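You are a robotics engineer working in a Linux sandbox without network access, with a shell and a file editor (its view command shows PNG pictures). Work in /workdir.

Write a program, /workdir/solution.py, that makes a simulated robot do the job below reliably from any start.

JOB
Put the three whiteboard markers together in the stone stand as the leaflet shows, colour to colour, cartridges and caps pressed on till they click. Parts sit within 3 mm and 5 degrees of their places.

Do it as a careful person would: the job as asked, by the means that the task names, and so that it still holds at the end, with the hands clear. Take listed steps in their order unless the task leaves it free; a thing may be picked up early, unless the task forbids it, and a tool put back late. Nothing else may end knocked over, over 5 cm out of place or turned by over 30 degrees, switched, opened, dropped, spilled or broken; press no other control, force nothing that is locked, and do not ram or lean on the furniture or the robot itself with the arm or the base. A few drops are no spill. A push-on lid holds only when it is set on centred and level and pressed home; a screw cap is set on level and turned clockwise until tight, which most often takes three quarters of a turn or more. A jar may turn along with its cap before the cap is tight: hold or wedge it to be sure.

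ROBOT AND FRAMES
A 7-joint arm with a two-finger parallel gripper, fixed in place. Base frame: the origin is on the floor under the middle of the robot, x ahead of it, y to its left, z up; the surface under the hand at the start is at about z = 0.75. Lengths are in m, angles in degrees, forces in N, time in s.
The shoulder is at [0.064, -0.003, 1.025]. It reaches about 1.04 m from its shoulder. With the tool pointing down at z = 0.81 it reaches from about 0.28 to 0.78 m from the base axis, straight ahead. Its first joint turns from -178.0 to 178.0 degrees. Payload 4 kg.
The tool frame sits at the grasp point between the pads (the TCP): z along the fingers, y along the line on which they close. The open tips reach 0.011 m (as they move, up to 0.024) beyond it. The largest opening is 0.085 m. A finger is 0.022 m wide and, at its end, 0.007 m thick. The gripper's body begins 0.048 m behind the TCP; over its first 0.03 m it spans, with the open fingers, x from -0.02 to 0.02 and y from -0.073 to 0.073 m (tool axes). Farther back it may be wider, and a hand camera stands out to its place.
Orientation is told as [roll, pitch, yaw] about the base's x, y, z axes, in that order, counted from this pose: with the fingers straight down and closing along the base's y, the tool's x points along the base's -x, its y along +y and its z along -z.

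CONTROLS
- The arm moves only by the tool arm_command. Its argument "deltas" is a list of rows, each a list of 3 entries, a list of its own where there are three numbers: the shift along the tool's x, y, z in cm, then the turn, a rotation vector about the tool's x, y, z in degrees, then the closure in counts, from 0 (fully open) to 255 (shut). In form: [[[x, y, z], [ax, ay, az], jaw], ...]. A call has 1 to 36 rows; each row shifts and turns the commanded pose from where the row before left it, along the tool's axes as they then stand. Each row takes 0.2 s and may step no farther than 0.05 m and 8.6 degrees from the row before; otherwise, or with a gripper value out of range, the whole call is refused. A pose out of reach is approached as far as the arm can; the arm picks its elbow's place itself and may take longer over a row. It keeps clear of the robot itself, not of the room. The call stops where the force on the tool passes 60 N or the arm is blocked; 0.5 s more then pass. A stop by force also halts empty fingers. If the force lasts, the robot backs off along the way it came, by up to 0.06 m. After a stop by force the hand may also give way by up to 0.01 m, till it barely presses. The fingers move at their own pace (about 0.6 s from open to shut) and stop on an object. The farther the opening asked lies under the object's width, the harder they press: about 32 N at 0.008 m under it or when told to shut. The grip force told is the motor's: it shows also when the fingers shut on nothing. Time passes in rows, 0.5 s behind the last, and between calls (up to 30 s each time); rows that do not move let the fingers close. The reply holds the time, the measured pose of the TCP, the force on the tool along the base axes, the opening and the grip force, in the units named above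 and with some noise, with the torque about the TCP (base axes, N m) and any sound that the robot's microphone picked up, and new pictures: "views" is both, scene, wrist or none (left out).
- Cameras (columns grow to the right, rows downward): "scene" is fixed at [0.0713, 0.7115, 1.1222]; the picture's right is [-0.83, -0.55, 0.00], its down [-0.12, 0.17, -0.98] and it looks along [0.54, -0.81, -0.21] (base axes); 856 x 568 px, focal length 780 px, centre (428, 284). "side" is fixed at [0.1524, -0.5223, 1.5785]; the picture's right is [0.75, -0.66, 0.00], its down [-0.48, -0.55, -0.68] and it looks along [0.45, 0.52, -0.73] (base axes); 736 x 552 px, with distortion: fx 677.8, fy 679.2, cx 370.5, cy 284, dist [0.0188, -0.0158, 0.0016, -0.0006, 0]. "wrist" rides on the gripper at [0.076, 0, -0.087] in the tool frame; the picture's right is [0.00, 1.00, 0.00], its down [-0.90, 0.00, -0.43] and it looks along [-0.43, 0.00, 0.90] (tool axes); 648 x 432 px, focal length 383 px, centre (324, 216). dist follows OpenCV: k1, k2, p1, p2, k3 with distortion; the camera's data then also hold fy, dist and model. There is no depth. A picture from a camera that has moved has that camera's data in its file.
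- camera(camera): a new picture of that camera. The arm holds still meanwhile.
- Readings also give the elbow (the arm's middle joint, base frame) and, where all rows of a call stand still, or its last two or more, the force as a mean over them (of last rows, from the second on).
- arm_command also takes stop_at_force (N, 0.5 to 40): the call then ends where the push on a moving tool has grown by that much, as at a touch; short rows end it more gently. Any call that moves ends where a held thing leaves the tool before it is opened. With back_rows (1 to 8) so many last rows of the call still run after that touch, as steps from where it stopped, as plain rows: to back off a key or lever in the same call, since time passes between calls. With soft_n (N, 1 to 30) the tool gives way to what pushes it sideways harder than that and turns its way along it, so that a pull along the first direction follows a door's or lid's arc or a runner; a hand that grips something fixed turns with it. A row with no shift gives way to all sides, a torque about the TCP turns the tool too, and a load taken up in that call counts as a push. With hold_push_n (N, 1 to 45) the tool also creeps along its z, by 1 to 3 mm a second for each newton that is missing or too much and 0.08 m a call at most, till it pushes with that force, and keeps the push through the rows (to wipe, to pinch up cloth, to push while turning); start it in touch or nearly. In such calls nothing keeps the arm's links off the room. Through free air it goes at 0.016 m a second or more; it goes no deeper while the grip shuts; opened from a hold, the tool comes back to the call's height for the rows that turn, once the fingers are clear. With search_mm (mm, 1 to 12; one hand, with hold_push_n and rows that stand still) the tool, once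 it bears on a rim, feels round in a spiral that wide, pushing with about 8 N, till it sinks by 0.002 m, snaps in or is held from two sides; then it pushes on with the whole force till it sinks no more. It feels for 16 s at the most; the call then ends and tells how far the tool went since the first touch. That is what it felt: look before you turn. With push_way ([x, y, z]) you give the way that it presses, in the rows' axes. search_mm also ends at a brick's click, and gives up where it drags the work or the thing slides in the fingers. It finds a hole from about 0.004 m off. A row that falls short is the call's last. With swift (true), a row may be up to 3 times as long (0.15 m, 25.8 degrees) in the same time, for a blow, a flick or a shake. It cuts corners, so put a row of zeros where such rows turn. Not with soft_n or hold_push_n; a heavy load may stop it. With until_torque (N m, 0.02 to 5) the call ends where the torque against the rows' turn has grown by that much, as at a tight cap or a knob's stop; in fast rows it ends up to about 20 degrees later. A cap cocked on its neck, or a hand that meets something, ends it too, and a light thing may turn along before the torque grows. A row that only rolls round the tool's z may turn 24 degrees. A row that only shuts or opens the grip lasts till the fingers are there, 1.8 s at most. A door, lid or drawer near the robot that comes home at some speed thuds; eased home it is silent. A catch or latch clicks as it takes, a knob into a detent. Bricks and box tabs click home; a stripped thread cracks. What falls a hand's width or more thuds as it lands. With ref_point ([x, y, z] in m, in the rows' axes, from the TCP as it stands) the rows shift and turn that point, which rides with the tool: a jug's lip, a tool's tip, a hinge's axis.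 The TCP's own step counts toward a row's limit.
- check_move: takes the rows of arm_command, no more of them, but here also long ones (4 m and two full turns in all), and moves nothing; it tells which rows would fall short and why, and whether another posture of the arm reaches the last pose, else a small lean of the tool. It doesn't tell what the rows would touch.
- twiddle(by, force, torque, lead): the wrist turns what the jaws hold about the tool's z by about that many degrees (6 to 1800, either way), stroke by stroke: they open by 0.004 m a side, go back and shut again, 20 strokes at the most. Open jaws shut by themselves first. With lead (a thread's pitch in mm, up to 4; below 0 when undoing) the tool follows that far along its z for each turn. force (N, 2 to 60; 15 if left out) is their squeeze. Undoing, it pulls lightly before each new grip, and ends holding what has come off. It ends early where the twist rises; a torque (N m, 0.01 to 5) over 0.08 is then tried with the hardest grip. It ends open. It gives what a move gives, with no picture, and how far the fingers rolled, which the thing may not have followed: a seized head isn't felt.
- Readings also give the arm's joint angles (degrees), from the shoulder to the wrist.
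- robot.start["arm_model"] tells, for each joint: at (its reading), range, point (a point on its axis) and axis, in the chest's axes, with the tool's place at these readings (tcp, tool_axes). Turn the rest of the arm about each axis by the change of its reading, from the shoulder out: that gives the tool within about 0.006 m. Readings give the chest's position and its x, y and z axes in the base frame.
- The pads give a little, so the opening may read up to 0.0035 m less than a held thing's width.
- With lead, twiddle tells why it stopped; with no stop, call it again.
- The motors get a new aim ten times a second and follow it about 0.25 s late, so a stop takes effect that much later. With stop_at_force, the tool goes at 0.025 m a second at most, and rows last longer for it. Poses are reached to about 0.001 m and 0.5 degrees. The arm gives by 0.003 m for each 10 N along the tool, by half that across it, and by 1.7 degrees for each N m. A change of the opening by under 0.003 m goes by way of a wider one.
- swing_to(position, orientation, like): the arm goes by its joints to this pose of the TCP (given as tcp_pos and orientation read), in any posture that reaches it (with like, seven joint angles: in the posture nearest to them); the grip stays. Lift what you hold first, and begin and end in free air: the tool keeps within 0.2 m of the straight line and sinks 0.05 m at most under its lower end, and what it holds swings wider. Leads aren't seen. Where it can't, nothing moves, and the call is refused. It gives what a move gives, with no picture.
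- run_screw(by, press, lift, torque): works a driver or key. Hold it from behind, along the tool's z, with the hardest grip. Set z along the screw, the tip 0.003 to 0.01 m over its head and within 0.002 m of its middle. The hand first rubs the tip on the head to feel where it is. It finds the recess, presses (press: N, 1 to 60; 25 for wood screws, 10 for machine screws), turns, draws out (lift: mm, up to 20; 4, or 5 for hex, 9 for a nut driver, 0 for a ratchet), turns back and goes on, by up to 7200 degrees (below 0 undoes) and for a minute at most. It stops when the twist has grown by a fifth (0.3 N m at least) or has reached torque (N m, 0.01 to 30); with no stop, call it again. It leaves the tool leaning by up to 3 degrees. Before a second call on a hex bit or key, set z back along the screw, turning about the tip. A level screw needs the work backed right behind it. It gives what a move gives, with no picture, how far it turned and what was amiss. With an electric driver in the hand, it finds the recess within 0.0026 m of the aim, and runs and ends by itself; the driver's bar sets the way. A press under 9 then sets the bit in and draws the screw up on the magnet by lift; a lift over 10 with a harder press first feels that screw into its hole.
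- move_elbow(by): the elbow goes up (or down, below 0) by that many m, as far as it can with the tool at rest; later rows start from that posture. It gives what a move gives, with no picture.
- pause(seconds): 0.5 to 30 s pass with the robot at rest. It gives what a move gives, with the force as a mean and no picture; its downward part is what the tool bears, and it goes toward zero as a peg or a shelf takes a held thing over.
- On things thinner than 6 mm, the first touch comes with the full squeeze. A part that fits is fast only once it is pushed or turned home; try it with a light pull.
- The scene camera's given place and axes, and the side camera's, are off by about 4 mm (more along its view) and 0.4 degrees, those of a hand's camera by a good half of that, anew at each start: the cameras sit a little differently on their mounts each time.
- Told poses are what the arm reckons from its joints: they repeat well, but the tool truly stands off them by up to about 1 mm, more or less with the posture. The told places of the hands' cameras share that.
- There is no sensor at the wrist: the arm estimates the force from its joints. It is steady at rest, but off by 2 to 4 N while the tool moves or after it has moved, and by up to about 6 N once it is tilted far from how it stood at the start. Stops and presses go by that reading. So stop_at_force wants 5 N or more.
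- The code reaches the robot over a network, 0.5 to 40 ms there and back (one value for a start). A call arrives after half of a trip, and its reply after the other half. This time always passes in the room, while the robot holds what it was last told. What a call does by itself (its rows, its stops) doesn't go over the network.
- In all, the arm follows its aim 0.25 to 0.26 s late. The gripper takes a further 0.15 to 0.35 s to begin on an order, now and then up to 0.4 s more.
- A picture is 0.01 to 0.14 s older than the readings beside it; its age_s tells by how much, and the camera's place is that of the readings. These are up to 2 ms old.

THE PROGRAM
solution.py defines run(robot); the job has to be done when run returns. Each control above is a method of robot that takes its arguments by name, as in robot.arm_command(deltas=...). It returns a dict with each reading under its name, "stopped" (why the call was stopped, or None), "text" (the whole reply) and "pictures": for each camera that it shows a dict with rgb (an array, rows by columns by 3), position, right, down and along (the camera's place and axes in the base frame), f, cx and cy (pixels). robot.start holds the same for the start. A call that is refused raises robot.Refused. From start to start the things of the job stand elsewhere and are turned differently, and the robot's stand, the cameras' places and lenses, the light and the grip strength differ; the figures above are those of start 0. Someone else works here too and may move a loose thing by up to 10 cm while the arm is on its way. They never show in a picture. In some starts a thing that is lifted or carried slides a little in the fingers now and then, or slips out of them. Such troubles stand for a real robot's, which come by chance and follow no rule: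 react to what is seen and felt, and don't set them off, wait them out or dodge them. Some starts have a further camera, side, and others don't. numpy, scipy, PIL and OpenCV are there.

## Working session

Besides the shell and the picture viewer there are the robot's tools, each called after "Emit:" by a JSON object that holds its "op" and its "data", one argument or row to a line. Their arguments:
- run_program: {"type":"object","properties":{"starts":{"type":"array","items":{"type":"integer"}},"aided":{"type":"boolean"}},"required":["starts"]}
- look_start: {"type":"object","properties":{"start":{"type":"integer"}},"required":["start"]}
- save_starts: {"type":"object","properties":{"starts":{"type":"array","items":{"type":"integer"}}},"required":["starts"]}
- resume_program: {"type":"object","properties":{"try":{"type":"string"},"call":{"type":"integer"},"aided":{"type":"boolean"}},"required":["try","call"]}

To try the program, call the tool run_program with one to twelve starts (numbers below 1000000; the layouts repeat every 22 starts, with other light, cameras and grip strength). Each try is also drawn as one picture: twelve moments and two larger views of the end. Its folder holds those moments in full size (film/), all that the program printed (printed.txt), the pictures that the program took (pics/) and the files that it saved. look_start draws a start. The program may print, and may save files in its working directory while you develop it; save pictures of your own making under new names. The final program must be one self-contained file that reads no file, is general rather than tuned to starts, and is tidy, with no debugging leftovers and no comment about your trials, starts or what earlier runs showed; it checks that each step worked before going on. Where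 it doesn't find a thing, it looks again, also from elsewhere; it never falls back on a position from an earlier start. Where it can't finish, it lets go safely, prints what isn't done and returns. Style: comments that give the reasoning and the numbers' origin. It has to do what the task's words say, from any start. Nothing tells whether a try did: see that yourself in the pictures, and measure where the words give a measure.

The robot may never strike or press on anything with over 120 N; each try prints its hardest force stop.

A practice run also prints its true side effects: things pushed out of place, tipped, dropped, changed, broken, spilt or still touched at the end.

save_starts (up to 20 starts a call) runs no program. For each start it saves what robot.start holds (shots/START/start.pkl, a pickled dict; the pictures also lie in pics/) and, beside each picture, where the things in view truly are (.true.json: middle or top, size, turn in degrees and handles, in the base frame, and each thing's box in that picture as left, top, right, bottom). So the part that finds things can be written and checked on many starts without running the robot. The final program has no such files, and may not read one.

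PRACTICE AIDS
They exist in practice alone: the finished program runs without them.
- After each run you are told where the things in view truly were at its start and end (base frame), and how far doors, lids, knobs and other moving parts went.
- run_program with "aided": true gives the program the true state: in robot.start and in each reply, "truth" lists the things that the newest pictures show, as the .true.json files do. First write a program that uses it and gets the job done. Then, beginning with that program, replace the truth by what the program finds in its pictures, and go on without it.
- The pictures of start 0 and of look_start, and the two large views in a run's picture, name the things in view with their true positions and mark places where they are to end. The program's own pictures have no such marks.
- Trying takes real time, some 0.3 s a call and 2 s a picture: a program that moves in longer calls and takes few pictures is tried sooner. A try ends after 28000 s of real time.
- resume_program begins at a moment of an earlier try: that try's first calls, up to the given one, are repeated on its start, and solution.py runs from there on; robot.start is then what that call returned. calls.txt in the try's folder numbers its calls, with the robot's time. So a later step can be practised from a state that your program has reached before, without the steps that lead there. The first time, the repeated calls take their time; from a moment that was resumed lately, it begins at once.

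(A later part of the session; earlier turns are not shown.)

```bash
cd /workdir; cat src/b_vis.py src/c_find.py
```

```text
# ---------------------------------------------------------------- seeing

class View:
    """A picture of the wrist camera, with the pose of the tool when it was taken."""

    def __init__(self, picture, position, axes, gap, mount):
        self.f, self.centre = picture["f"], np.array([picture["cx"], picture["cy"]]) - 0.5
        self.rgb = np.asarray(picture["rgb"], np.float32)
        if "dist" in picture:    # straighten the picture, so that a pinhole model does for all
            told, ideal = (np.array([[self.f, 0, self.centre[0]], [0, fy, self.centre[1]], Z])
                           for fy in (picture["fy"], self.f))
            self.rgb = cv2.undistort(self.rgb, told, np.array(picture["dist"]), None, ideal)
        self.position, self.axes, self.gap = position, axes, gap
        self.smooth = cv2.GaussianBlur(self.rgb, (0, 0), 0.7)
        self.grey, self.maps = np.zeros(3), {}
        self.set_mount(mount)

    def set_mount(self, mount):
        """mount: the camera's place and its right, down and along axes in the tool frame."""
        self.eye, self.eye_axes = self.position + self.axes @ mount[0], self.axes @ mount[1]
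        self.depth = None

    def project(self, points):
        """Pixels and depths of points in the base frame."""
        local = (points - self.eye) @ self.eye_axes
        depth = np.maximum(local[..., 2], 1 * MM)
        return local[..., :2] / depth[..., None] * self.f + self.centre, depth

    def hide_behind(self, boxes):
        """Note how far the view is free, pixel by pixel, before it meets a box or the hand."""
        size = np.array(self.rgb.shape[1::-1])
        self.depth = np.full(self.rgb.shape[:2], 9.0, np.float32)
        for box in list(boxes) + hand_boxes(self.position, self.axes, self.gap):
            pixels, depths = self.project(box.corners())
            (u0, v0), (u1, v1) = (np.clip(p, 0, size).astype(int)
                                  for p in (pixels.min(0), pixels.max(0) + 1))
            if depths.max() < 20 * MM or u0 == u1 or v0 == v1:
                continue
            u, v = (np.float32((g - c) / self.f) for g, c in
                    zip((np.arange(u0, u1)[None], np.arange(v0, v1)[:, None]), self.centre))
            start = (self.eye - box.centre) @ box.axes
            enter, leave = 0.0, 9.0
            for k, (a, b, c) in enumerate(np.float32(box.axes.T @ self.eye_axes)):
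                rate = a * u + b * v + c + np.float32(1e-9)
                near, far = (np.float32(s * box.half[k] - start[k]) / rate for s in (-1, 1))
                enter = np.maximum(enter, np.minimum(near, far))
                leave = np.minimum(leave, np.maximum(near, far))
            patch = self.depth[v0:v1, u0:u1]
            np.minimum(patch, enter, out=patch, where=(enter < leave) & (enter > 0))
        self.depth = cv2.erode(self.depth, np.ones((3, 3), np.uint8))
        return self

    def sample(self, image, pixels):
        flat = np.float32(pixels).reshape(-1, 2)
        rows = -(-len(flat) // 1024)    # OpenCV wants a map with two short sides
        grid = np.resize(flat, (rows, 1024, 2))
        values = cv2.remap(image, grid, None, cv2.INTER_LINEAR, borderMode=cv2.BORDER_REPLICATE)
        return values.reshape(rows * 1024, -1)[:len(flat)].reshape(
            pixels.shape[:-1] + image.shape[2:])

    def shows(self, points):
        """The pixels of points, and which of the points are in the picture and unhidden."""
        if self.depth is None:
            self.hide_behind([])
        pixels, depth = self.project(points)
        inner = np.clip(pixels, 2, np.array(self.rgb.shape[1::-1]) - 3)
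        u, v = np.moveaxis(np.rint(inner).astype(int), -1, 0)
        return pixels, (inner == pixels).all(-1) & (depth < self.depth[v, u] + 2 * MM)

    def evidence(self, colour):
        """How much each pixel looks like a colour, from 0 to 1.

        Ratios of channels, taken against those of the grey stone, change neither with the
        light's strength nor with its tint. The logarithm of red over green is above 0.85 on
        the red parts and under 0.4 on wood; that of blue over the rest is above 0.35 on the
        blue parts and near 0 on all that is grey. A black part is at most 0.3 times as bright
        as what lies round it, a deep shadow 0.35 times. White is less warm than the wood.
        """
        if not self.maps:
            r, g, b = np.moveaxis(np.log(self.smooth + 8) - np.float32(self.grey), -1, 0)
            bright = self.smooth.max(-1) + 1
            around = cv2.morphologyEx(bright, cv2.MORPH_OPEN, np.ones((9, 9)))
            around = cv2.morphologyEx(around, cv2.MORPH_CLOSE, np.ones((75, 75)))
            red, blue = ramp(r - g, 0.5, 0.8), ramp(b - (r + g) / 2, 0.15, 0.4)
            black = ramp(bright / around, 0.48, 0.3) * (1 - red) * (1 - blue)
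            white = ramp(b - r, -0.38, -0.25) * (1 - black) * (1 - blue)
            # Closing fills the streaks that lamps leave on the glossy parts.
            self.maps = {name: cv2.morphologyEx(image, cv2.MORPH_CLOSE, np.ones((5, 5)))
                         for name, image in zip(COLOURS + ("white",), (black, red, blue, white))}
        return self.maps[colour]


def edge_points(part, eye):
    """Points on the edges that a part shows to an eye.

    Returns the points, the edges' directions, a direction out of the part at each, and the
    sign of the step in brightness outward (0 where it depends on the background).
    """
    kind, sight = part.kind, (eye - part.foot) @ part.axes
    rows = []    # height, radius, angle round the axis, sign, slope (nan along a circle)
    for height, radius, sign in list(kind.circles) + [(h, r, 0) for h, r in kind.profile]:
        angles = np.linspace(0, 2 * np.pi, int(2 * np.pi * radius / (1.5 * MM)), endpoint=False)
        rows += [(height, radius, angle, sign, np.nan) for angle in angles]
    drawn = sum(int(2 * np.pi * radius / (1.5 * MM)) for _, radius, _ in kind.circles)
    for (h0, r0), (h1, r1) in zip(kind.profile, kind.profile[1:]):
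        # A cone's outline runs where the line of sight grazes it.
        slope = (r1 - r0) / (h1 - h0)
        cosine = (r0 + slope * (sight[2] - h0)) / np.hypot(*sight[:2])
        if abs(cosine) < 1:
            seen = (h1 - h0) * np.hypot(*sight[:2]) / np.linalg.norm(sight - h0 * Z)
            for height in np.linspace(h0, h1, int(seen / (1.5 * MM)) + 2)[1:-1]:
                for side in (-1, 1):
                    angle = np.arctan2(sight[1], sight[0]) + side * np.arccos(cosine)
                    rows.append((height, r0 + slope * (height - h0), angle, 0, slope))
    height, radius, angle, sign, slope = np.array(rows).T
    out = np.stack([np.cos(angle), np.sin(angle), 0 * angle], 1)
    points = out * radius[:, None] + height[:, None] * Z
    along = np.where(np.isnan(slope)[:, None], np.cross(Z, out), Z + out * slope[:, None])
    # Follow each line of sight both ways. With the part in front, the point is hidden. With
    # the part behind, it is not on the outline, and shows only if it is a drawn circle's.
    steps = np.geomspace(0.3 * MM, 120 * MM, 40)[:, None, None] * unit(sight - points)
    in_front, behind = (
        (np.hypot(path[..., 0], path[..., 1]) < kind.radius(path[..., 2]) - 0.1 * MM).any(0)
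        for path in (points + steps, points - steps))
    keep = ~in_front & (~behind | (np.arange(len(points)) < drawn))
    points, along, out = (a[keep] @ part.axes.T for a in (points, along, out))
    return points + part.foot, along, out, sign[keep]


def measure_edges(part, view, reach):
    """Look across each edge of a part, up to `reach` pixels or so, for the picture's edge.

    Returns the points, how their pixels move across the edge per m of shift, the offsets
    found in pixels, and weights that grow with the contrast.
    """
    points, along, out, sign = edge_points(part, view.eye)
    pixels, seen = view.shows(points)
    if not seen.any():
        return np.zeros((0, 3)), np.zeros((0, 3)), np.zeros(0), np.zeros(0)
    points, along, out, sign, pixels = (a[seen] for a in (points, along, out, sign, pixels))
    rates = np.stack([view.project(points + 1e-5 * e)[0] - pixels for e in (X, Y, Z)], 2) / 1e-5
    normal = unit((rates @ along[..., None])[:, ::-1, 0] * [1, -1])
    across = (normal[:, None] @ rates)[:, 0]
    flip = np.where((across * out).sum(1) < 0, -1, 1)[:, None]
    normal, across = normal * flip, across * flip
    count = int(4 * reach) + 3
    offsets = np.arange(-count, count + 1) * 0.5
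    line = view.sample(view.smooth, pixels[:, None] + offsets[:, None] * normal[:, None])
    step = (line[:, 2:] - line[:, :-2]) / (line.mean(1, keepdims=True) + 20)
    strength = np.where(sign[:, None] == 0, np.linalg.norm(step, axis=2) / np.sqrt(3),
                        sign[:, None] * step.mean(2))
    before, here, after = strength[:, :-2], strength[:, 1:-1], strength[:, 2:]
    offsets = offsets[2:-2]
    merit = np.where((here > before) & (here >= after), here, 0)
    merit = merit * np.exp(-0.5 * (offsets / reach) ** 2)
    best = np.arange(len(points)), merit.argmax(1)
    bend = np.minimum(before[best] - 2 * here[best] + after[best], -1e-6)
    found = offsets[best[1]] + np.clip(0.25 * (before[best] - after[best]) / bend, -0.25, 0.25)
    # Grain makes steps of up to 2 % a pixel; one of 12 % is a sure edge.
    return points, across, found, ramp(here[best], 0.02, 0.12) * (merit[best] > 0)


def fit(part, views, spread, pivot=0.0, reach=2.5 * MM):
    """Shift and tilt a part till its edges lie on those in the pictures.

    spread says how far the pose given may be off: three shifts of the point at the height
    `pivot` along the part's axes, in mm, and the tilts about its first two, in degrees.
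    Returns the part and the share of its edges that were found within a pixel or so.
    """
    scale = np.array(spread) * np.array([MM] * 3 + [np.pi / 180] * 2)
    anchor, axes, state, share = part.at(pivot), part.axes, np.zeros(5), 0.0
    for narrowing in (1, 1, 0.7, 0.5, 0.35, 0.25, 0.15, 0.15, 0.15):
        matrix, vector, hits = np.eye(5), -state, [np.zeros(0)]
        for view in views:
            window = max(1.0, narrowing * reach * view.f / np.linalg.norm(anchor - view.eye))
            points, across, found, weight = measure_edges(part, view, min(window, 12))
            hits.append(ramp(weight, 0, 0.3) * np.exp(-0.5 * (found / 0.8) ** 2))
            lever = np.cross(points - part.at(pivot), across)
            rows = np.hstack([across @ axes, lever @ axes[:, :2]]) * scale
            # Neighbouring points share their errors, so each counts as good to 1 pixel only.
            weight = weight / (1 + (found / (0.6 * window)) ** 2)
            matrix += rows.T @ (rows * weight[:, None])
            vector = vector + rows.T @ (weight * found)
        state = state + np.linalg.solve(matrix, vector)
        change = state * scale
        tilted = turn(np.degrees(axes[:, :2] @ change[3:])) @ axes
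        part = Part(part.kind, part.colour, anchor + axes @ change[:3] - pivot * tilted[:, 2],
                    tilted)
        hits = np.concatenate(hits)
        share = hits.sum() / max(len(hits), 20)
    return part, share


def mean_of(values, chosen):
    return (values * chosen).sum(-1) / (chosen.sum(-1) + 1e-9)


def likeness(kind, colour, feet, ups, views, lowest=0.0):
    """How well poses of a part (feet and axes, a row each) explain the colours seen.

    It is the evidence for the colour inside the outline less that just outside it, as a mean
    over the views that show most of the part: near 0.8 for the true pose. Heights under
    `lowest` are left out, for a part that stands in a hole.
    """
    levels = np.arange(kind.length - 3 * MM, lowest + 2 * MM, -6 * MM)[::-1]
    radii = kind.radius(levels)[:, None]
    tinted = np.array([any(a < h < b for a, b in kind.coloured) for h in levels])
    spine = feet[:, None] + levels[:, None] * ups[:, None]
    total, count = np.zeros(len(feet)), np.zeros(len(feet))
    for view in views:
        sight = unit(spine.mean(1) - view.eye)
        side = unit(np.cross(ups, sight) + 1e-6)[:, None]
        onward = np.cross(sight[:, None], side)
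        slant = np.abs((sight * ups).sum(1))[:, None, None]
        # Colours are read on the surface that faces the eye.
        front = unit(np.cross(side, ups[:, None]))
        front *= -np.sign((front * sight[:, None]).sum(-1, keepdims=True))
        inside = np.stack([spine + radii * (k * side + np.sqrt(1 - k * k) * front)
                           for k in (-0.6, 0, 0.6)], 2).reshape(len(feet), -1, 3)
        rim = [spine[:, tinted] + s * (radii[tinted] + 2.5 * MM) * side for s in (-1, 1)]
        for end, s in ((0, -1), (-1, 1)):
            if tinted[end] and (s > 0 or lowest == 0):
                tip = spine[:, [end]] + s * 3 * MM * ups[:, None]
                tip = tip + s * (radii[end] * slant + 2.5 * MM) * onward
                rim += [tip + k * radii[end] * side for k in (-0.5, 0, 0.5)]
        pixels, seen = view.shows(inside)
        if not seen.any():
            continue
        inked = np.repeat(tinted, 3)
        within = mean_of(view.sample(view.evidence(colour), pixels), seen & inked)
        if not tinted.all():
            within *= 0.4 + 0.6 * mean_of(view.sample(view.evidence("white"), pixels), seen & ~inked)
        pixels, clear = view.shows(np.concatenate(rim, 1))
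        spill = mean_of(view.sample(view.evidence(colour), pixels), clear)
        # Seen end on, a glossy side mirrors the table instead of showing its colour.
        trust = ramp(seen[:, inked].mean(1), 0.5, 0.9) * ramp(slant[:, 0, 0], 0.99, 0.92)
        total += trust * (within - spill)
        count += trust
    return total / (count + 0.2)


# ---------------------------------------------------------------- finding things

PITCH = 60 * MM            # from hole to hole of the stand
STAND_HEIGHT = 51 * MM     # its top over the table: 42 mm of stone on a board of 9 mm
UPRIGHT = 6                # a part that tilts more lies or leans; a hole allows 2 degrees


def grid(centre, half, step):
    """A level grid of points round a centre."""
    x, y = (np.arange(-h, h + step / 2, step) for h in half)
    return centre + x[:, None, None] * X + y[None, :, None] * Y


def ring_map(view, points, radius, spacing, rank):
    """How well each point of a level 1 mm grid does as the middle of a thin white ring.

    The ring is set against what lies `spacing` mm inside and outside it, in 15 directions.
    The `rank` worst of them do not count, as something may stand in front.
    """
    pixels, seen = view.shows(points)
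    plan = np.log(view.sample(view.smooth, pixels).min(-1) + 20)
    contrasts = []
    for angle in range(0, 360, 24):
        way = turn(angle * Z)[:2, 0]
        inner, line, outer = (np.roll(plan, np.rint(r * way).astype(int), (0, 1))
                              for r in (radius - spacing, radius, radius + spacing))
        contrasts.append(line - np.maximum(inner, outer))
    return np.partition(contrasts, rank, axis=0)[rank] * seen, seen


def find_rings(view, level):
    """The middles of three white rings in a row on a level plane, left to right, or None."""
    points = grid(np.r_[view.eye[:2] + 0.05 * view.eye_axes[:2, 2], level], (0.3, 0.36), MM)
    ring = maximum_filter(ring_map(view, points, 18.5, 4, 6)[0], 3)
    best, found = 0.08, None
    for angle in np.radians(np.arange(-88, 90, 2)):
        step = np.rint(PITCH / MM * np.array([-np.sin(angle), np.cos(angle)])).astype(int)
        row = np.minimum(ring, np.minimum(np.roll(ring, step, (0, 1)),
                                          np.roll(ring, -step, (0, 1))))
        if row.max() > best:
            best, middle = row.max(), points[np.unravel_index(row.argmax(), row.shape)]
            found = [middle + k * np.r_[step, 0] * MM for k in (1, 0, -1)]
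    return found


def find_rims(views, centre, half):
    """The feet of standing barrels, from their white rims; centre is at the height of the feet."""
    points = grid(centre + BARREL.length * Z, half, MM)
    maps, seen = zip(*(ring_map(view, points, 7.7, 3.5, 7) for view in views))
    rim = np.sum(maps, 0) / (np.sum(seen, 0) + 1)
    peaks = np.argwhere((rim == maximum_filter(rim, 15)) & (rim > 0.2))
    peaks = sorted(map(tuple, peaks), key=lambda peak: -rim[peak])[:6]
    return [points[peak] - BARREL.length * Z for peak in peaks]


def fit_ring(centre, views, reach=2.5 * MM):
    ring, share = fit(Part(RING, "white", centre, np.eye(3)), views,
                      (10, 10, 0.01, 0.01, 0.01), reach=reach)
    return ring.foot, share


def calibrate(views, rings, mount):
    """Where the camera truly sits on the hand, and the rings, from several views of them.

    The views must differ by rolls of the hand: only a roll tells a camera that sits off its
    place from a stand that does. The mount told is good to about 3 mm and 0.3 degrees.
    """
    sightings = []
    for view in views:
        for k, ring in enumerate(rings):
            centre, share = fit_ring(ring, [view], 5 * MM)
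            if share > 0.6:
                sightings.append((view, k, view.project(centre)[0]))
    if len(sightings) < 2 * len(views):
        raise Trouble("the stand's rings do not show well enough to measure them")

    def unpack(x):
        along = turn(x[9] * Z) @ unit(rings[0] - rings[2])
        return ((mount[0] + x[:3] * MM, mount[1] @ turn(x[3:6])),
                [rings[1] + x[6:9] * MM + k * PITCH * along for k in (1, 0, -1)])

    def misses(x):
        new_mount, new_rings = unpack(x)
        for view in views:
            view.set_mount(new_mount)
        seen = [view.project(new_rings[k])[0] - pixel for view, k, pixel in sightings]
        return np.r_[np.ravel(seen) / 0.4, x[:3] / 3, x[3:6] / 0.3]

    result = least_squares(misses, np.zeros(10), loss="soft_l1").x
    if np.median(np.abs(misses(result)[:-6])) > 2:
        raise Trouble("the stand's rings do not agree from view to view")
    return unpack(result)


def mean_evidence(colour, points, views, radius=0.0):
    """The evidence for a colour at points, or on the near side of upright rods through them."""
    total, count = 0.0, 0.5
    for view in views:
        pixels, seen = view.shows(points + radius * unit((view.eye - points) * [1, 1, 0]))
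        total, count = total + view.sample(view.evidence(colour), pixels) * seen, count + seen
    return total / count


def axes_along(up):
    """Axes for a part that points this way, with the second one level."""
    level = unit(np.cross(Z, up)) if abs(up[2]) < 0.95 else unit(np.cross(up, X))
    return np.stack([np.cross(level, up), level, up], 1)


def directions(tilts):
    """Directions at these tilts from the vertical, about 13 degrees apart all round."""
    return np.array([turn(heading * Z) @ turn(tilt * Y) @ Z for tilt in tilts for heading in
                     np.linspace(0, 360, int(27 * np.sin(np.radians(tilt))) + 1, endpoint=False)])


def candidates(kind, colour, views, layers, tilts, sunk=0.0):
    """The poses of a part that best explain the colours in the views.

    layers are level grids of the points where its coloured mark may be, and tilts say how
    its axis may stand.
    """
    # Seeds are the spots where the views agree on the colour, more than round about.
    upright, ways = max(tilts) == 0, directions(tilts)
    levels = [np.float32(mean_evidence(colour, layer, views, upright * kind.radius(kind.mark)))
              for layer in layers]
    merit = np.ravel([level - 0.7 * cv2.blur(level, (13, 13)) for level in levels])
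    order = np.argsort(-merit)[:3000 if upright else 500]
    seeds = np.reshape(layers, (-1, 3))[order[merit[order] > 0.1]]
    if not len(seeds):
        return []
    # The colour along the axis is a cheap first test; it leaves five directions for each seed.
    spine = sum(mean_evidence(colour, seeds[:, None] + (height - kind.mark) * ways, views)
                for a, b in kind.coloured for height in np.linspace(a, b, 6)[1:-1])
    best = np.argsort(-spine)[:, :5]
    spots, ups = np.repeat(seeds, best.shape[1], 0), ways[best.ravel()]

    def rate(spots, ups):
        return likeness(kind, colour, spots - kind.mark * ups, ups, views, sunk)

    scores, found = rate(spots, ups), []
    moves = np.vstack([np.zeros(3), np.eye(3), -np.eye(3)])
    while len(found) < 6 and scores.max() > 0.2:
        spot, up = spots[scores.argmax()], ups[scores.argmax()]
        scores[np.linalg.norm(spots - spot, axis=1) < 15 * MM] = 0
        for size in (4, 4, 3, 3, 2, 2, 2, 1, 1, 1):
            # Climb: try small shifts, and unless it stands small turns, and keep the best.
            tries = [(spot + size * MM * shift, unit(up + size * 0.03 * bend))
                     for shift in moves for bend in (moves[:1] if upright else moves)]
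            rated = rate(*map(np.array, zip(*tries)))
            spot, up = tries[rated.argmax()]
        found.append((rated.max(), Part(kind, colour, spot - kind.mark * up, axes_along(up))))
    parts = [part for score, part in found if score > 0.25]
    # Colours hardly tell one end from the other; the edges will.
    return parts + [part.reversed() for part in parts if not upright]


def judge(part, views, sunk):
    """Fit a part to the views. Returns it, the share of its edges found, and its likeness.

    sunk is how much of its length is down in a hole.
    """
    spread = (4, 4, 4, 8, 8) if part.tilt > UPRIGHT else (4, 4, 4, 1, 1)
    part, share = fit(part, views, spread, (sunk + part.kind.length) / 2, 4 * MM)
    return part, share, likeness(*part.key, part.foot[None], part.axis[None], views, sunk)[0]


def hollowness(cap, views):
    """How much the face at a cap's foot looks like a mouth: about 1 if it does, -1 if not.

    A lamp may shine into the mouth, so darkness does not tell. But its brightness varies by
    a third or more from side to side, and that of the flat closed end by a tenth or so.
    """
    disc = np.array([(x, y, 0) for x in range(-5, 6) for y in range(-5, 6) if np.hypot(x, y) < 5.2])
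    total, count = 0.0, 0.3
    for view in views:
        pixels, seen = view.shows(cap.foot + MM * disc @ cap.axes.T)
        low, high = np.percentile(np.log(view.sample(view.smooth, pixels).max(-1) + 3), (10, 90))
        weight = ramp(unit(cap.foot - view.eye) @ cap.axis, 0.25, 0.55) * (seen.mean() > 0.9)
        total += weight * np.log(np.clip((high - low) / 0.25, 0.25, 4))
        count += weight
    return total / count


def mouth_first(cap, views):
    """The cap with its foot at its open end.

    Its taper is slight: the right way round, about 0.07 more of its edges are found. That
    and the look of its ends count alike. A cap that stands is most likely mouth down.
    """
    ends = [judge(end, views, 0.0)[:2] for end in (cap, cap.reversed())]
    votes = [share / 0.07 + hollowness(end, views) + 0.3 * (end.tilt < UPRIGHT)
             for end, share in ends]
    return ends[np.argmax(votes)][0]
```

```bash
cd /workdir; cat src/d_arm.py src/e_job.py
```

```text
# ---------------------------------------------------------------- the arm

SHOULDER = np.array([0.06, 0.0, 1.025])
TOOL_DOWN = np.diag([-1.0, 1.0, -1.0])    # the tool's axes when its orientation reads zero
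OPEN, SHUT = 0, 255


def jaw_for(gap):
    """The closure that gives a gap: 0 counts are 85 mm, and a count is a third of a mm."""
    return int(np.clip(round((85.3 - gap / MM) / 0.338), OPEN, SHUT))


def stretch(position, axes):
    """The wrist's distance from the shoulder. The arm manages from 0.245 to 0.72 m."""
    return np.linalg.norm(position - 0.31 * axes[:, 2] - SHOULDER)


def within_reach(position, axes):
    """The pose, shifted level to or from the shoulder where the arm could not take it."""
    outward = unit((position - SHOULDER) * [1, 1, 0])
    for _ in range(150):
        length = stretch(position, axes)
        position = position + 4 * MM * outward * (int(length < 0.27) - int(length > 0.708))
    return position, axes


def lean_and_roll(position, axes):
    """An orientation as a swing from straight down, and a roll much like the last joint's."""
    lean = swing(-Z, axes[:, 2])
    return lean, wrap(bearing(turn(-lean) @ axes[:, 0]) - bearing(position))


class Arm:
    """Moves to poses in the base frame, and keeps track of the pose that is commanded."""

    def __init__(self, robot):
        self.robot = robot
        self.clicked = False
        self.read(robot.start)
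        self.aim, self.jaw = (self.position, self.axes), jaw_for(self.gap)
        picture = robot.start["pictures"]["wrist"]
        looks = np.stack([picture[k] for k in ("right", "down", "along")], 1)
        self.mount = (self.axes.T @ (picture["position"] - self.position),
                      Rotation.from_matrix(self.axes.T @ looks).as_matrix())

    def read(self, reply):
        self.position = np.array(reply["tcp_pos"])
        self.axes = (Rotation.from_euler("xyz", reply["orientation"], degrees=True).as_matrix()
                     @ TOOL_DOWN)
        self.gap, self.force = reply["finger_gap"], np.array(reply["wrist_force"])
        self.joints = reply["joint angles"]
        sounds = [line for line in reply.get("text", "").splitlines() if line.startswith("heard")]
        self.clicked |= any("snap" in line or "click" in line for line in sounds)
        return reply

    def command(self, rows, **options):
        try:
            return self.read(self.robot.arm_command(deltas=rows, **options))
        except self.robot.Refused as refusal:
            raise Trouble(f"a move was refused ({refusal})") from None

    def rows(self, poses, step, angle):
        """Rows through the poses. The roll goes the way that keeps the last joint in range."""
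        (here, axes), rows = self.aim, []
        lean, roll = lean_and_roll(here, axes)
        roll = self.joints[6] + wrap(roll - self.joints[6])
        for goal, goal_axes in poses:
            goal_lean, goal_roll = lean_and_roll(goal, goal_axes)
            if abs(wrap(goal_roll - roll)) < 10 and abs(roll) < 190:
                goal_roll = roll + wrap(goal_roll - roll)
            start = here
            twist = goal_roll - roll + wrap(bearing(goal) - bearing(start))
            count = int(max(np.linalg.norm(goal - start) / step,
                            (np.linalg.norm(goal_lean - lean) + abs(twist)) / angle)) + 1
            for t in np.arange(1, count + 1) / count:
                point = start + t * (goal - start)
                turned = (turn(lean + t * (goal_lean - lean))
                          @ hand_axes(0, roll + bearing(start) + t * twist))
                rows.append([(100 * axes.T @ (point - here)).tolist(),
                             turn_vector(axes.T @ turned).tolist(), self.jaw])
                here, axes = point, turned
            lean, roll = goal_lean, goal_roll
        return rows

    def reaches(self, poses):
        rows = self.rows(poses, 0.3, 45)[:36]
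        try:
            return "short" not in self.robot.check_move(deltas=rows)["text"]
        except self.robot.Refused:
            return False

    def move(self, *poses, step=0.03, guard=None, free=True):
        """Go through the poses; guard is the rise of force, in N, that ends the move.

        Returns False where the arm was stopped on the way.
        """
        rows = self.rows(poses, step, 8)
        options = {"stop_at_force": guard} if guard else {}
        for first in range(0, len(rows), 36):
            reply = self.command(rows[first:first + 36], **options)
            if reply["stopped"] or "out of reach" in reply["text"]:
                self.aim = self.position, self.axes
                if reply["stopped"]:
                    return False
                raise FellShort("the arm fell short of a pose")
        # In free air, what is left of the error goes into the next move. Only a part of it,
        # since the joints stick and a full correction overshoots.
        (goal, goal_axes), gain = poses[-1], 0.6 * free
        self.aim = (goal + gain * (self.position - goal),
                    turn(gain * turn_vector(self.axes @ goal_axes.T)) @ goal_axes)
        return True

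    def settle(self, position, axes, within=0.4 * MM):
        for _ in range(6):
            self.move((position, axes))
            if (np.linalg.norm(self.position - position) < within
                    and np.linalg.norm(turn_vector(self.axes @ axes.T)) < 0.3):
                break

    def stay(self, rows=1, **options):
        still = [[0, 0, 0], [0, 0, 0], self.jaw]
        return self.command([still] * rows, **options)

    def set_jaw(self, jaw):
        """Open or shut. The fingers may begin 0.75 s late and take 0.6 s: hence seven rows."""
        if jaw != self.jaw:
            self.jaw = jaw
            self.stay(7)

    def look(self):
        """A picture. The still row lets the arm come to rest, as pictures lag the readings."""
        picture = self.stay(views="wrist")["pictures"]["wrist"]
        return View(picture, self.position, self.axes, self.gap, self.mount)

    def is_wound_up(self):
        """The arm picks its elbow's place itself, and may wind its spare joints up by and by."""
        return abs(self.joints[2]) > 50 or abs(self.joints[4]) > 100

    def unwind(self):
        """Take the plain posture, elbow up. The tool swings wide meanwhile: do it high up."""
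        angles = Rotation.from_matrix(self.axes @ TOOL_DOWN).as_euler("xyz", degrees=True)
        plain = [-float(bearing(self.position)), 15, 0, 90, 0, 50, 0]
        try:
            self.read(self.robot.swing_to(position=self.position.tolist(),
                                          orientation=angles.tolist(), like=plain))
        except self.robot.Refused:
            return
        self.aim = self.position, self.axes


# ---------------------------------------------------------------- the bench

TABLE = 0.75
HOME = np.array([0.55, 0.0, 1.10]), hand_axes(25)
# What stands round the stand, in mm from the table under its middle; x points away from
# the robot. The barrels' rack is on the left and the cartridges' on the right.
TABLE_TOP = Box.spanning((-600, 600), (-900, 900), (-50, 0))
BOARD = Box.spanning((-145, 145), (-320, 320), (-10, 9))
STAND = Box.spanning((-37, 37), (-100, 100), (0, 51))
RACKS = {BARREL: Box.spanning((-45, 5), (132, 298), (0, 37)),
         CARTRIDGE: Box.spanning((17, 63), (-295, -135), (0, 37))}
RACK_DEPTH = 28 * MM
PEGS = [Box.spanning((-74, -62), (y - 6, y + 6), (0, 22)) for y in (-160, -215, -270)]
LEAFLET = Box.spanning((-3, 20), (-205, 225), (0, 305)).placed(155 * MM * X, turn(28 * Y))


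class Bench:
    """What is known of the things on the table, and the looking that keeps it up to date."""

    def __init__(self, arm):
        self.arm = arm
        self.rings = {}        # colour: the middle of its hole, in the stand's top
        self.stand = None      # origin and axes
        self.board = None      # origin and axes
        self.parts = {}        # (kind, colour): where it was last seen or put
        self.held = None       # the part in the fingers, in the tool frame
        self.grey = np.zeros(3)

    # -- what is where

    def floors(self):
        return [box.placed(*self.board) for box in (TABLE_TOP, BOARD)]

    def blocks(self):
        return [box.placed(*self.board) for box in RACKS.values()] + [STAND.placed(*self.stand)]

    def obstacles(self, *but):
        if self.board is None:
            return []
        return (self.blocks() + [box.placed(*self.board) for box in PEGS + [LEAFLET]]
                + [part.box() for key, part in self.parts.items() if key not in but])

    def ceiling(self):
        """The height above which the way is free: 15 mm over the tallest part."""
        if not self.parts:
            return TABLE + 0.18
        return max(heights([p.box() for p in self.parts.values()]).max(), TABLE + 0.126) + 15 * MM

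    def seat(self, kind, colour):
        """A part as it stands when it is home."""
        return Part(kind, colour, self.rings[colour] + kind.seat * Z, np.eye(3))

    def ground(self, centre, half, boxes):
        """A grid of points on the highest of the boxes under each."""
        points = grid(centre * [1, 1, 0], half, 4 * MM)
        for box in boxes:
            over = (np.abs((points - box.centre) @ box.axes)[..., :2] < box.half[:2]).all(-1)
            points[over, 2] = np.maximum(points[over, 2], box.centre[2] + box.half[2])
        return points

    # -- getting about

    def solids(self, position, axes):
        """The hand at a pose, with what it holds."""
        boxes = hand_boxes(position, axes, self.arm.gap)
        return boxes + ([self.held.placed(position, axes).box()] if self.held else [])

    def go(self, *poses, **options):
        arrived = self.arm.move(*poses, **options)
        self.check_grip()
        if not arrived:
            raise Trouble("the arm was stopped on its way")

    def check_grip(self):
        if self.held and self.arm.gap < 6 * MM:
            # Till it is seen again, it counts as standing on something right under the hand.
            foot = np.r_[self.arm.position[:2], TABLE + STAND_HEIGHT]
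            part, self.held = Part(*self.held.key, foot, np.eye(3)), None
            self.parts[part.key] = part
            raise Trouble(f"the {part} slipped out of the fingers")

    def route(self, start, goal):
        """The poses that lead up, across under the ceiling's height, and down to the goal."""
        turning = turn_vector(goal[1] @ start[1].T)
        hang = min(heights(self.solids(np.zeros(3), turn(t * turning) @ start[1])).min()
                   for t in np.linspace(0, 1, 5))
        level = self.ceiling() - hang
        return [within_reach(position + (level - position[2]) * Z, axes)
                for position, axes in (start, goal) if position[2] < level - 2 * MM] + [goal]

    def travel(self, position, axes):
        """Go to a pose. Where the direct way strains a joint, start afresh from the middle."""
        try:
            self.go(*self.route(self.arm.aim, (position, axes)))
        except FellShort:
            self.go_home()
            self.go(*self.route(self.arm.aim, (position, axes)))

    def go_home(self):
        with contextlib.suppress(FellShort):
            self.go(*self.route(self.arm.aim, HOME))
        if self.arm.is_wound_up():
            self.arm.unwind()

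    # -- looking

    def look(self):
        view = self.arm.look()
        self.check_grip()
        view.grey = self.grey
        return view

    def lowest_eye(self, axes):
        """The camera's height when the hand, turned this way, just clears the ceiling."""
        return self.ceiling() - heights(self.solids(-axes @ self.arm.mount[0], axes)).min()

    def look_from(self, eye, axes):
        if self.arm.is_wound_up():
            self.go_home()
        eye = np.r_[eye[:2], max(eye[2], self.lowest_eye(axes))]
        with contextlib.suppress(FellShort):    # a picture from near by will do as well
            self.travel(*within_reach(eye - axes @ self.arm.mount[0], axes))
        return self.look()

    def look_at(self, target, offset):
        """A view of a point from an offset, or from as near to that as the arm can get."""
        options = []
        for share, swivel in itertools.product((1, 0.7, 0.4, 0), (0, 30, -30, 60, -60, 90, -90)):
            eye, heading = target + offset * [share, share, 1], bearing(target) + swivel
            ahead, aside, down = turn(-heading * Z) @ (target - eye) * [1, 1, -1]
            for rise in (10, 2, 18):
                # The target shows this many degrees over the picture's middle, clear of the
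                # fingers. The picture reaches 40 degrees to either side.
                axes = hand_axes(25 - rise + np.degrees(np.arctan2(ahead, down)), heading)
                position = eye - axes @ self.arm.mount[0]
                wrist = position - 0.31 * axes[:, 2]
                # With the wrist nearer than 0.3 m to the base's axis, the arm winds itself up.
                faults = (abs(aside) > 0.58 * np.hypot(ahead, down), np.hypot(*wrist[:2]) < 0.3,
                          stretch(position, axes) > 0.705,
                          clearance(self.solids(position, axes),
                                    [LEAFLET.placed(*self.board)]) < 20 * MM)
                cost = 100 * sum(faults) + 10 * (1 - share) + abs(swivel) / 45 + (rise != 10) / 4
                options.append((cost, eye, axes))
        return self.look_from(*min(options, key=lambda option: option[0])[1:])

    def screen(self, views, *but):
        """Tell the views what hides things, but for the parts that are looked for."""
        boxes = self.obstacles(*but) + self.floors()[1:]
        for view in views:
            held = [self.held.placed(view.position, view.axes).box()] if self.held else []
            view.hide_behind(boxes + held)
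        return views

    # -- the stand

    def spot_stand(self):
        """Look for the rings from above, and from other places if they do not show."""
        for x, y in ((0.58, 0), (0.6, 0.25), (0.6, -0.25), (0.72, 0), (0.5, 0.45), (0.5, -0.45)):
            view = self.look_from(np.array([x, y, 1.21]), hand_axes(25, bearing((x, y)) / 2))
            rings = find_rings(view, TABLE + STAND_HEIGHT)
            if rings:
                return view, rings
        raise Trouble("the stand is nowhere to be seen")

    def set_stand(self, rings):
        left, middle, right = rings
        self.stand = middle - STAND_HEIGHT * Z, turn((bearing(left - right) - 90) * Z)
        return [middle + k * PITCH * self.stand[1][:, 1] for k in (1, 0, -1)]

    def measure_stand(self):
        """Find the stand, calibrate the camera on it, and read the colour of each hole."""
        view, rings = self.spot_stand()
        views = [view]
        for distance, lean, roll in ((0.27, 25, 0), (0.27, 25, 70), (0.17, 25, 70), (0.17, 25, -70),
                                     (0.27, 25, -70), (0.18, 38, 0), (0.17, 12, 0)):
            axes = hand_axes(lean, bearing(rings[1])) @ turn(roll * Z)
            self.travel(*within_reach(rings[1] - distance * axes[:, 2], axes))
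            views.append(self.look())
        self.arm.mount, rings = calibrate(views, rings, self.arm.mount)
        rings = self.set_stand(rings)
        self.board = self.stand
        stone = np.array([ring + self.stand[1] @ [x, y, 0] for ring in rings
                          for x in (-28 * MM, 28 * MM) for y in (-20 * MM, 0, 20 * MM)])
        self.grey = view.grey = np.log(np.median(view.sample(view.rgb, view.project(stone)[0]), 0)
                                       + 8)
        circle = np.array([turn(angle * Z) @ X for angle in range(0, 360, 30)]) * 14 * MM
        match = {(colour, k): mean_evidence(colour, ring + circle, [view]).mean()
                 for colour in COLOURS[1:] for k, ring in enumerate(rings)}
        order = max(itertools.permutations(range(3)),
                    key=lambda ks: match["red", ks[1]] + match["blue", ks[2]])
        if min(match["red", order[1]], match["blue", order[2]]) < 0.3:
            raise Trouble("the colours of the stand's rings do not show")
        self.rings = {COLOURS[order.index(k)]: ring for k, ring in enumerate(rings)}

    def stand_shows_in(self, views):
        """Whether the rings are where they were: the views must match one at least."""
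        self.screen(views)
        fits = [(ring, *fit_ring(ring, views)) for ring in self.rings.values()]
        shifts = [np.linalg.norm(new - old) for old, new, share in fits if share > 0.5]
        return bool(shifts) and min(shifts) < 1.5 * MM

    def follow_stand(self):
        """Find the stand anew, and take along what is known to be in it."""
        old, (view, rings) = self.stand, self.spot_stand()
        inside = [part for part in self.parts.values() if self.in_stand(part)]
        near = self.look_at(rings[1], 0.27 * Z)
        level = next(iter(self.rings.values()))[2]
        rings = [fit_ring(np.r_[ring[:2], level], [view, near], 4 * MM)[0] for ring in rings]
        self.rings = dict(zip(self.rings, self.set_stand(rings)))
        for part in inside:
            self.parts[part.key] = part.seen_from(*old).placed(*self.stand)

    def in_stand(self, part):
        """Whether a part stands in line with its own hole, and no higher than the mouth."""
        offset = part.foot - self.rings[part.colour]
        return (part.tilt < UPRIGHT and np.hypot(*offset[:2]) < 7 * MM
                and part.kind.seat - 4 * MM < offset[2] < part.kind.mouth - 4 * MM)

    # -- the parts

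    def sunk(self, part):
        """How much of a part's length is hidden in the hole that it stands in."""
        if part.tilt > UPRIGHT or part.kind is CAP:
            return 0.0
        if self.in_stand(part):
            return self.rings[part.colour][2] + part.kind.mouth - part.foot[2]
        return RACK_DEPTH

    def guesses(self, kind, colour, views, centre, half):
        """Three lists of poses for a part in a region: standing, lying, and leaning on things."""
        ground = self.ground(centre, half, self.floors() + self.blocks())
        # Barrels and cartridges stand in the racks' holes, not on top of them.
        floor = ground if kind is CAP else self.ground(centre, half, self.floors())
        if kind is BARREL:
            feet = find_rims(views, np.r_[centre[:2], self.board[0][2] + 9 * MM], half)
            standing = [Part(kind, colour, foot, np.eye(3)) for foot in feet]
        else:
            standing = candidates(kind, colour, views, [floor + kind.mark * Z], [0],
                                  0.0 if kind is CAP else RACK_DEPTH)
        yield standing + [self.seat(kind, colour)]
        yield candidates(kind, colour, views, [ground + 9 * MM * Z], [90])
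        layers = [ground + height * MM * Z for height in range(9, 90, 6)]
        yield candidates(kind, colour, views, layers, range(0, 181, 15))

    def search(self, kind, colour, views, centre, half):
        """Places in a region where a part may be, the likeliest first."""
        views, found = self.screen(views, (kind, colour)), []
        for guesses in self.guesses(kind, colour, views, centre, half):
            for guess in guesses:
                part, share, like = judge(guess, views, self.sunk(guess))
                # A barrel's rim is a sure sign, while from above it shows little of its colour.
                trust = 2.5 if kind is BARREL and part.tilt < UPRIGHT else 1
                pictured = clearance([part.box()], [LEAFLET.placed(*self.board)]) < 0
                found.append((0 if pictured else trust * share * like, part))
            found.sort(key=lambda sighting: -sighting[0])
            if found[0][0] > 0.38:    # shadows and printed pictures come to 0.29 at most
                break
        leads = []
        for merit, part in found:
            if merit > 0.1 and all(np.linalg.norm(part.middle - lead.middle) > 10 * MM
                                   for lead in leads):
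                leads.append(part)
        return leads[:3]

    def survey(self, wide=False):
        """Look the table over in two rows of views. Returns them, and the region they cover."""
        origin, axes = self.board
        # The near row looks back toward the robot, so that the wrist keeps away from the base.
        rows = ((-0.17, 0), (0.04, 33)) if wide else ((-0.10, 5), (-0.03, 28))
        across = np.linspace(0.45, -0.52, 7) if wide else np.linspace(0.33, -0.41, 6)
        views, self.arm.jaw = [], OPEN
        for (x, lean), order in zip(rows, (1, -1)):
            for y in across[::order]:
                eye = origin + axes @ [x, y, 0.38 if wide else 0.35]
                views.append(self.look_from(eye, hand_axes(lean, bearing(eye) / 2)))
        return views, origin - 0.06 * X, (0.3, 0.58) if wide else (0.25, 0.5)

    def take_stock(self):
        """Find all parts. Cartridges first: they are the plainest, and hide the others."""
        region = self.survey()
        for key in itertools.product((CARTRIDGE, BARREL, CAP), COLOURS):
            for part in self.search(*key, *region)[:1]:
                self.parts[key] = part
        racked = [self.parts.get((kind, colour)) for kind in RACKS for colour in COLOURS]
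        if all(part and part.tilt < UPRIGHT and not self.in_stand(part) for part in racked):
            # The racks belong to the board, on which the stand is only set down.
            seen = np.array([part.foot for part in racked]).reshape(2, 3, 3).mean(1)
            drawn = np.array([box.centre for box in RACKS.values()])
            axes = turn((bearing(seen[0] - seen[1]) - bearing(drawn[0] - drawn[1])) * Z)
            origin = seen.mean(0) - axes @ drawn.mean(0)
            self.board = np.r_[origin[:2], self.stand[0][2]], axes

    def near_views(self, part, angles):
        """Views of a part from round about, 0.135 m over the ceiling."""
        height = self.ceiling() + 0.135 - part.middle[2]
        if part.tilt > UPRIGHT:    # farther out and in line with it, to see into a cap's mouth
            offset = 0.75 * height * unit(part.axis * [1, 1, 0] + 1e-6 * Y)
        else:
            offset = 0.5 * height * unit(np.cross(Z, part.middle))
        offset *= np.sign(offset @ (self.arm.position - part.middle) + 1e-9)
        return [self.look_at(part.middle, height * Z + turn(angle * Z) @ offset)
                for angle in angles]

    def confirm(self, part, views):
        """The part as near views show it, or None if it is not there.

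        Over half of a part's edges are found if it is there, and about a third if it is not.
        The likeness is over 0.6 for a coloured part, and less for a patch of that colour. But
        black hardly stands out from the dark stone, and in the stand the edges alone must do.
        """
        seen, share, like = judge(part, self.screen(views, part.key), self.sunk(part))
        alike = like > (0.2 if part.colour == "black" else 0.55) or self.in_stand(seen)
        return seen if share > 0.45 and alike or share * like > 0.3 else None

    def inspect(self, part):
        """Measure a part from near by. Returns it as it is now, or None if it is gone."""
        # Only views from its sides tell the slope of a part that lies or leans.
        views = self.near_views(part, (0, 180) if part.tilt < UPRIGHT else (0, 90, 180, 270))
        seen = self.confirm(part, views)
        if seen and seen.kind is CAP and not self.in_stand(seen):
            seen = mouth_first(seen, views)
        return seen

    def leads(self, key):
        """Places to look for a part: where it was, round there, over the table, farther out."""
        last = self.parts.get(key)
        if last:
            yield last
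            self.arm.jaw = OPEN
            spot = Part(*key, np.r_[last.middle[:2], TABLE], np.eye(3))
            views = self.near_views(spot, (45, 135, 225, 315))
            yield from self.search(*key, views, spot.foot, (0.13, 0.13))
        for wide in (False, True):
            yield from self.search(*key, *self.survey(wide))

    def find(self, kind, colour):
        for lead in self.leads((kind, colour)):
            self.parts[kind, colour] = lead    # so that the arm keeps clear of it
            part = self.inspect(lead)
            if part:
                self.parts[kind, colour] = part
                return part
        self.parts.pop((kind, colour), None)
        raise Lost(f"the {colour} {kind.name} is nowhere to be seen")
```

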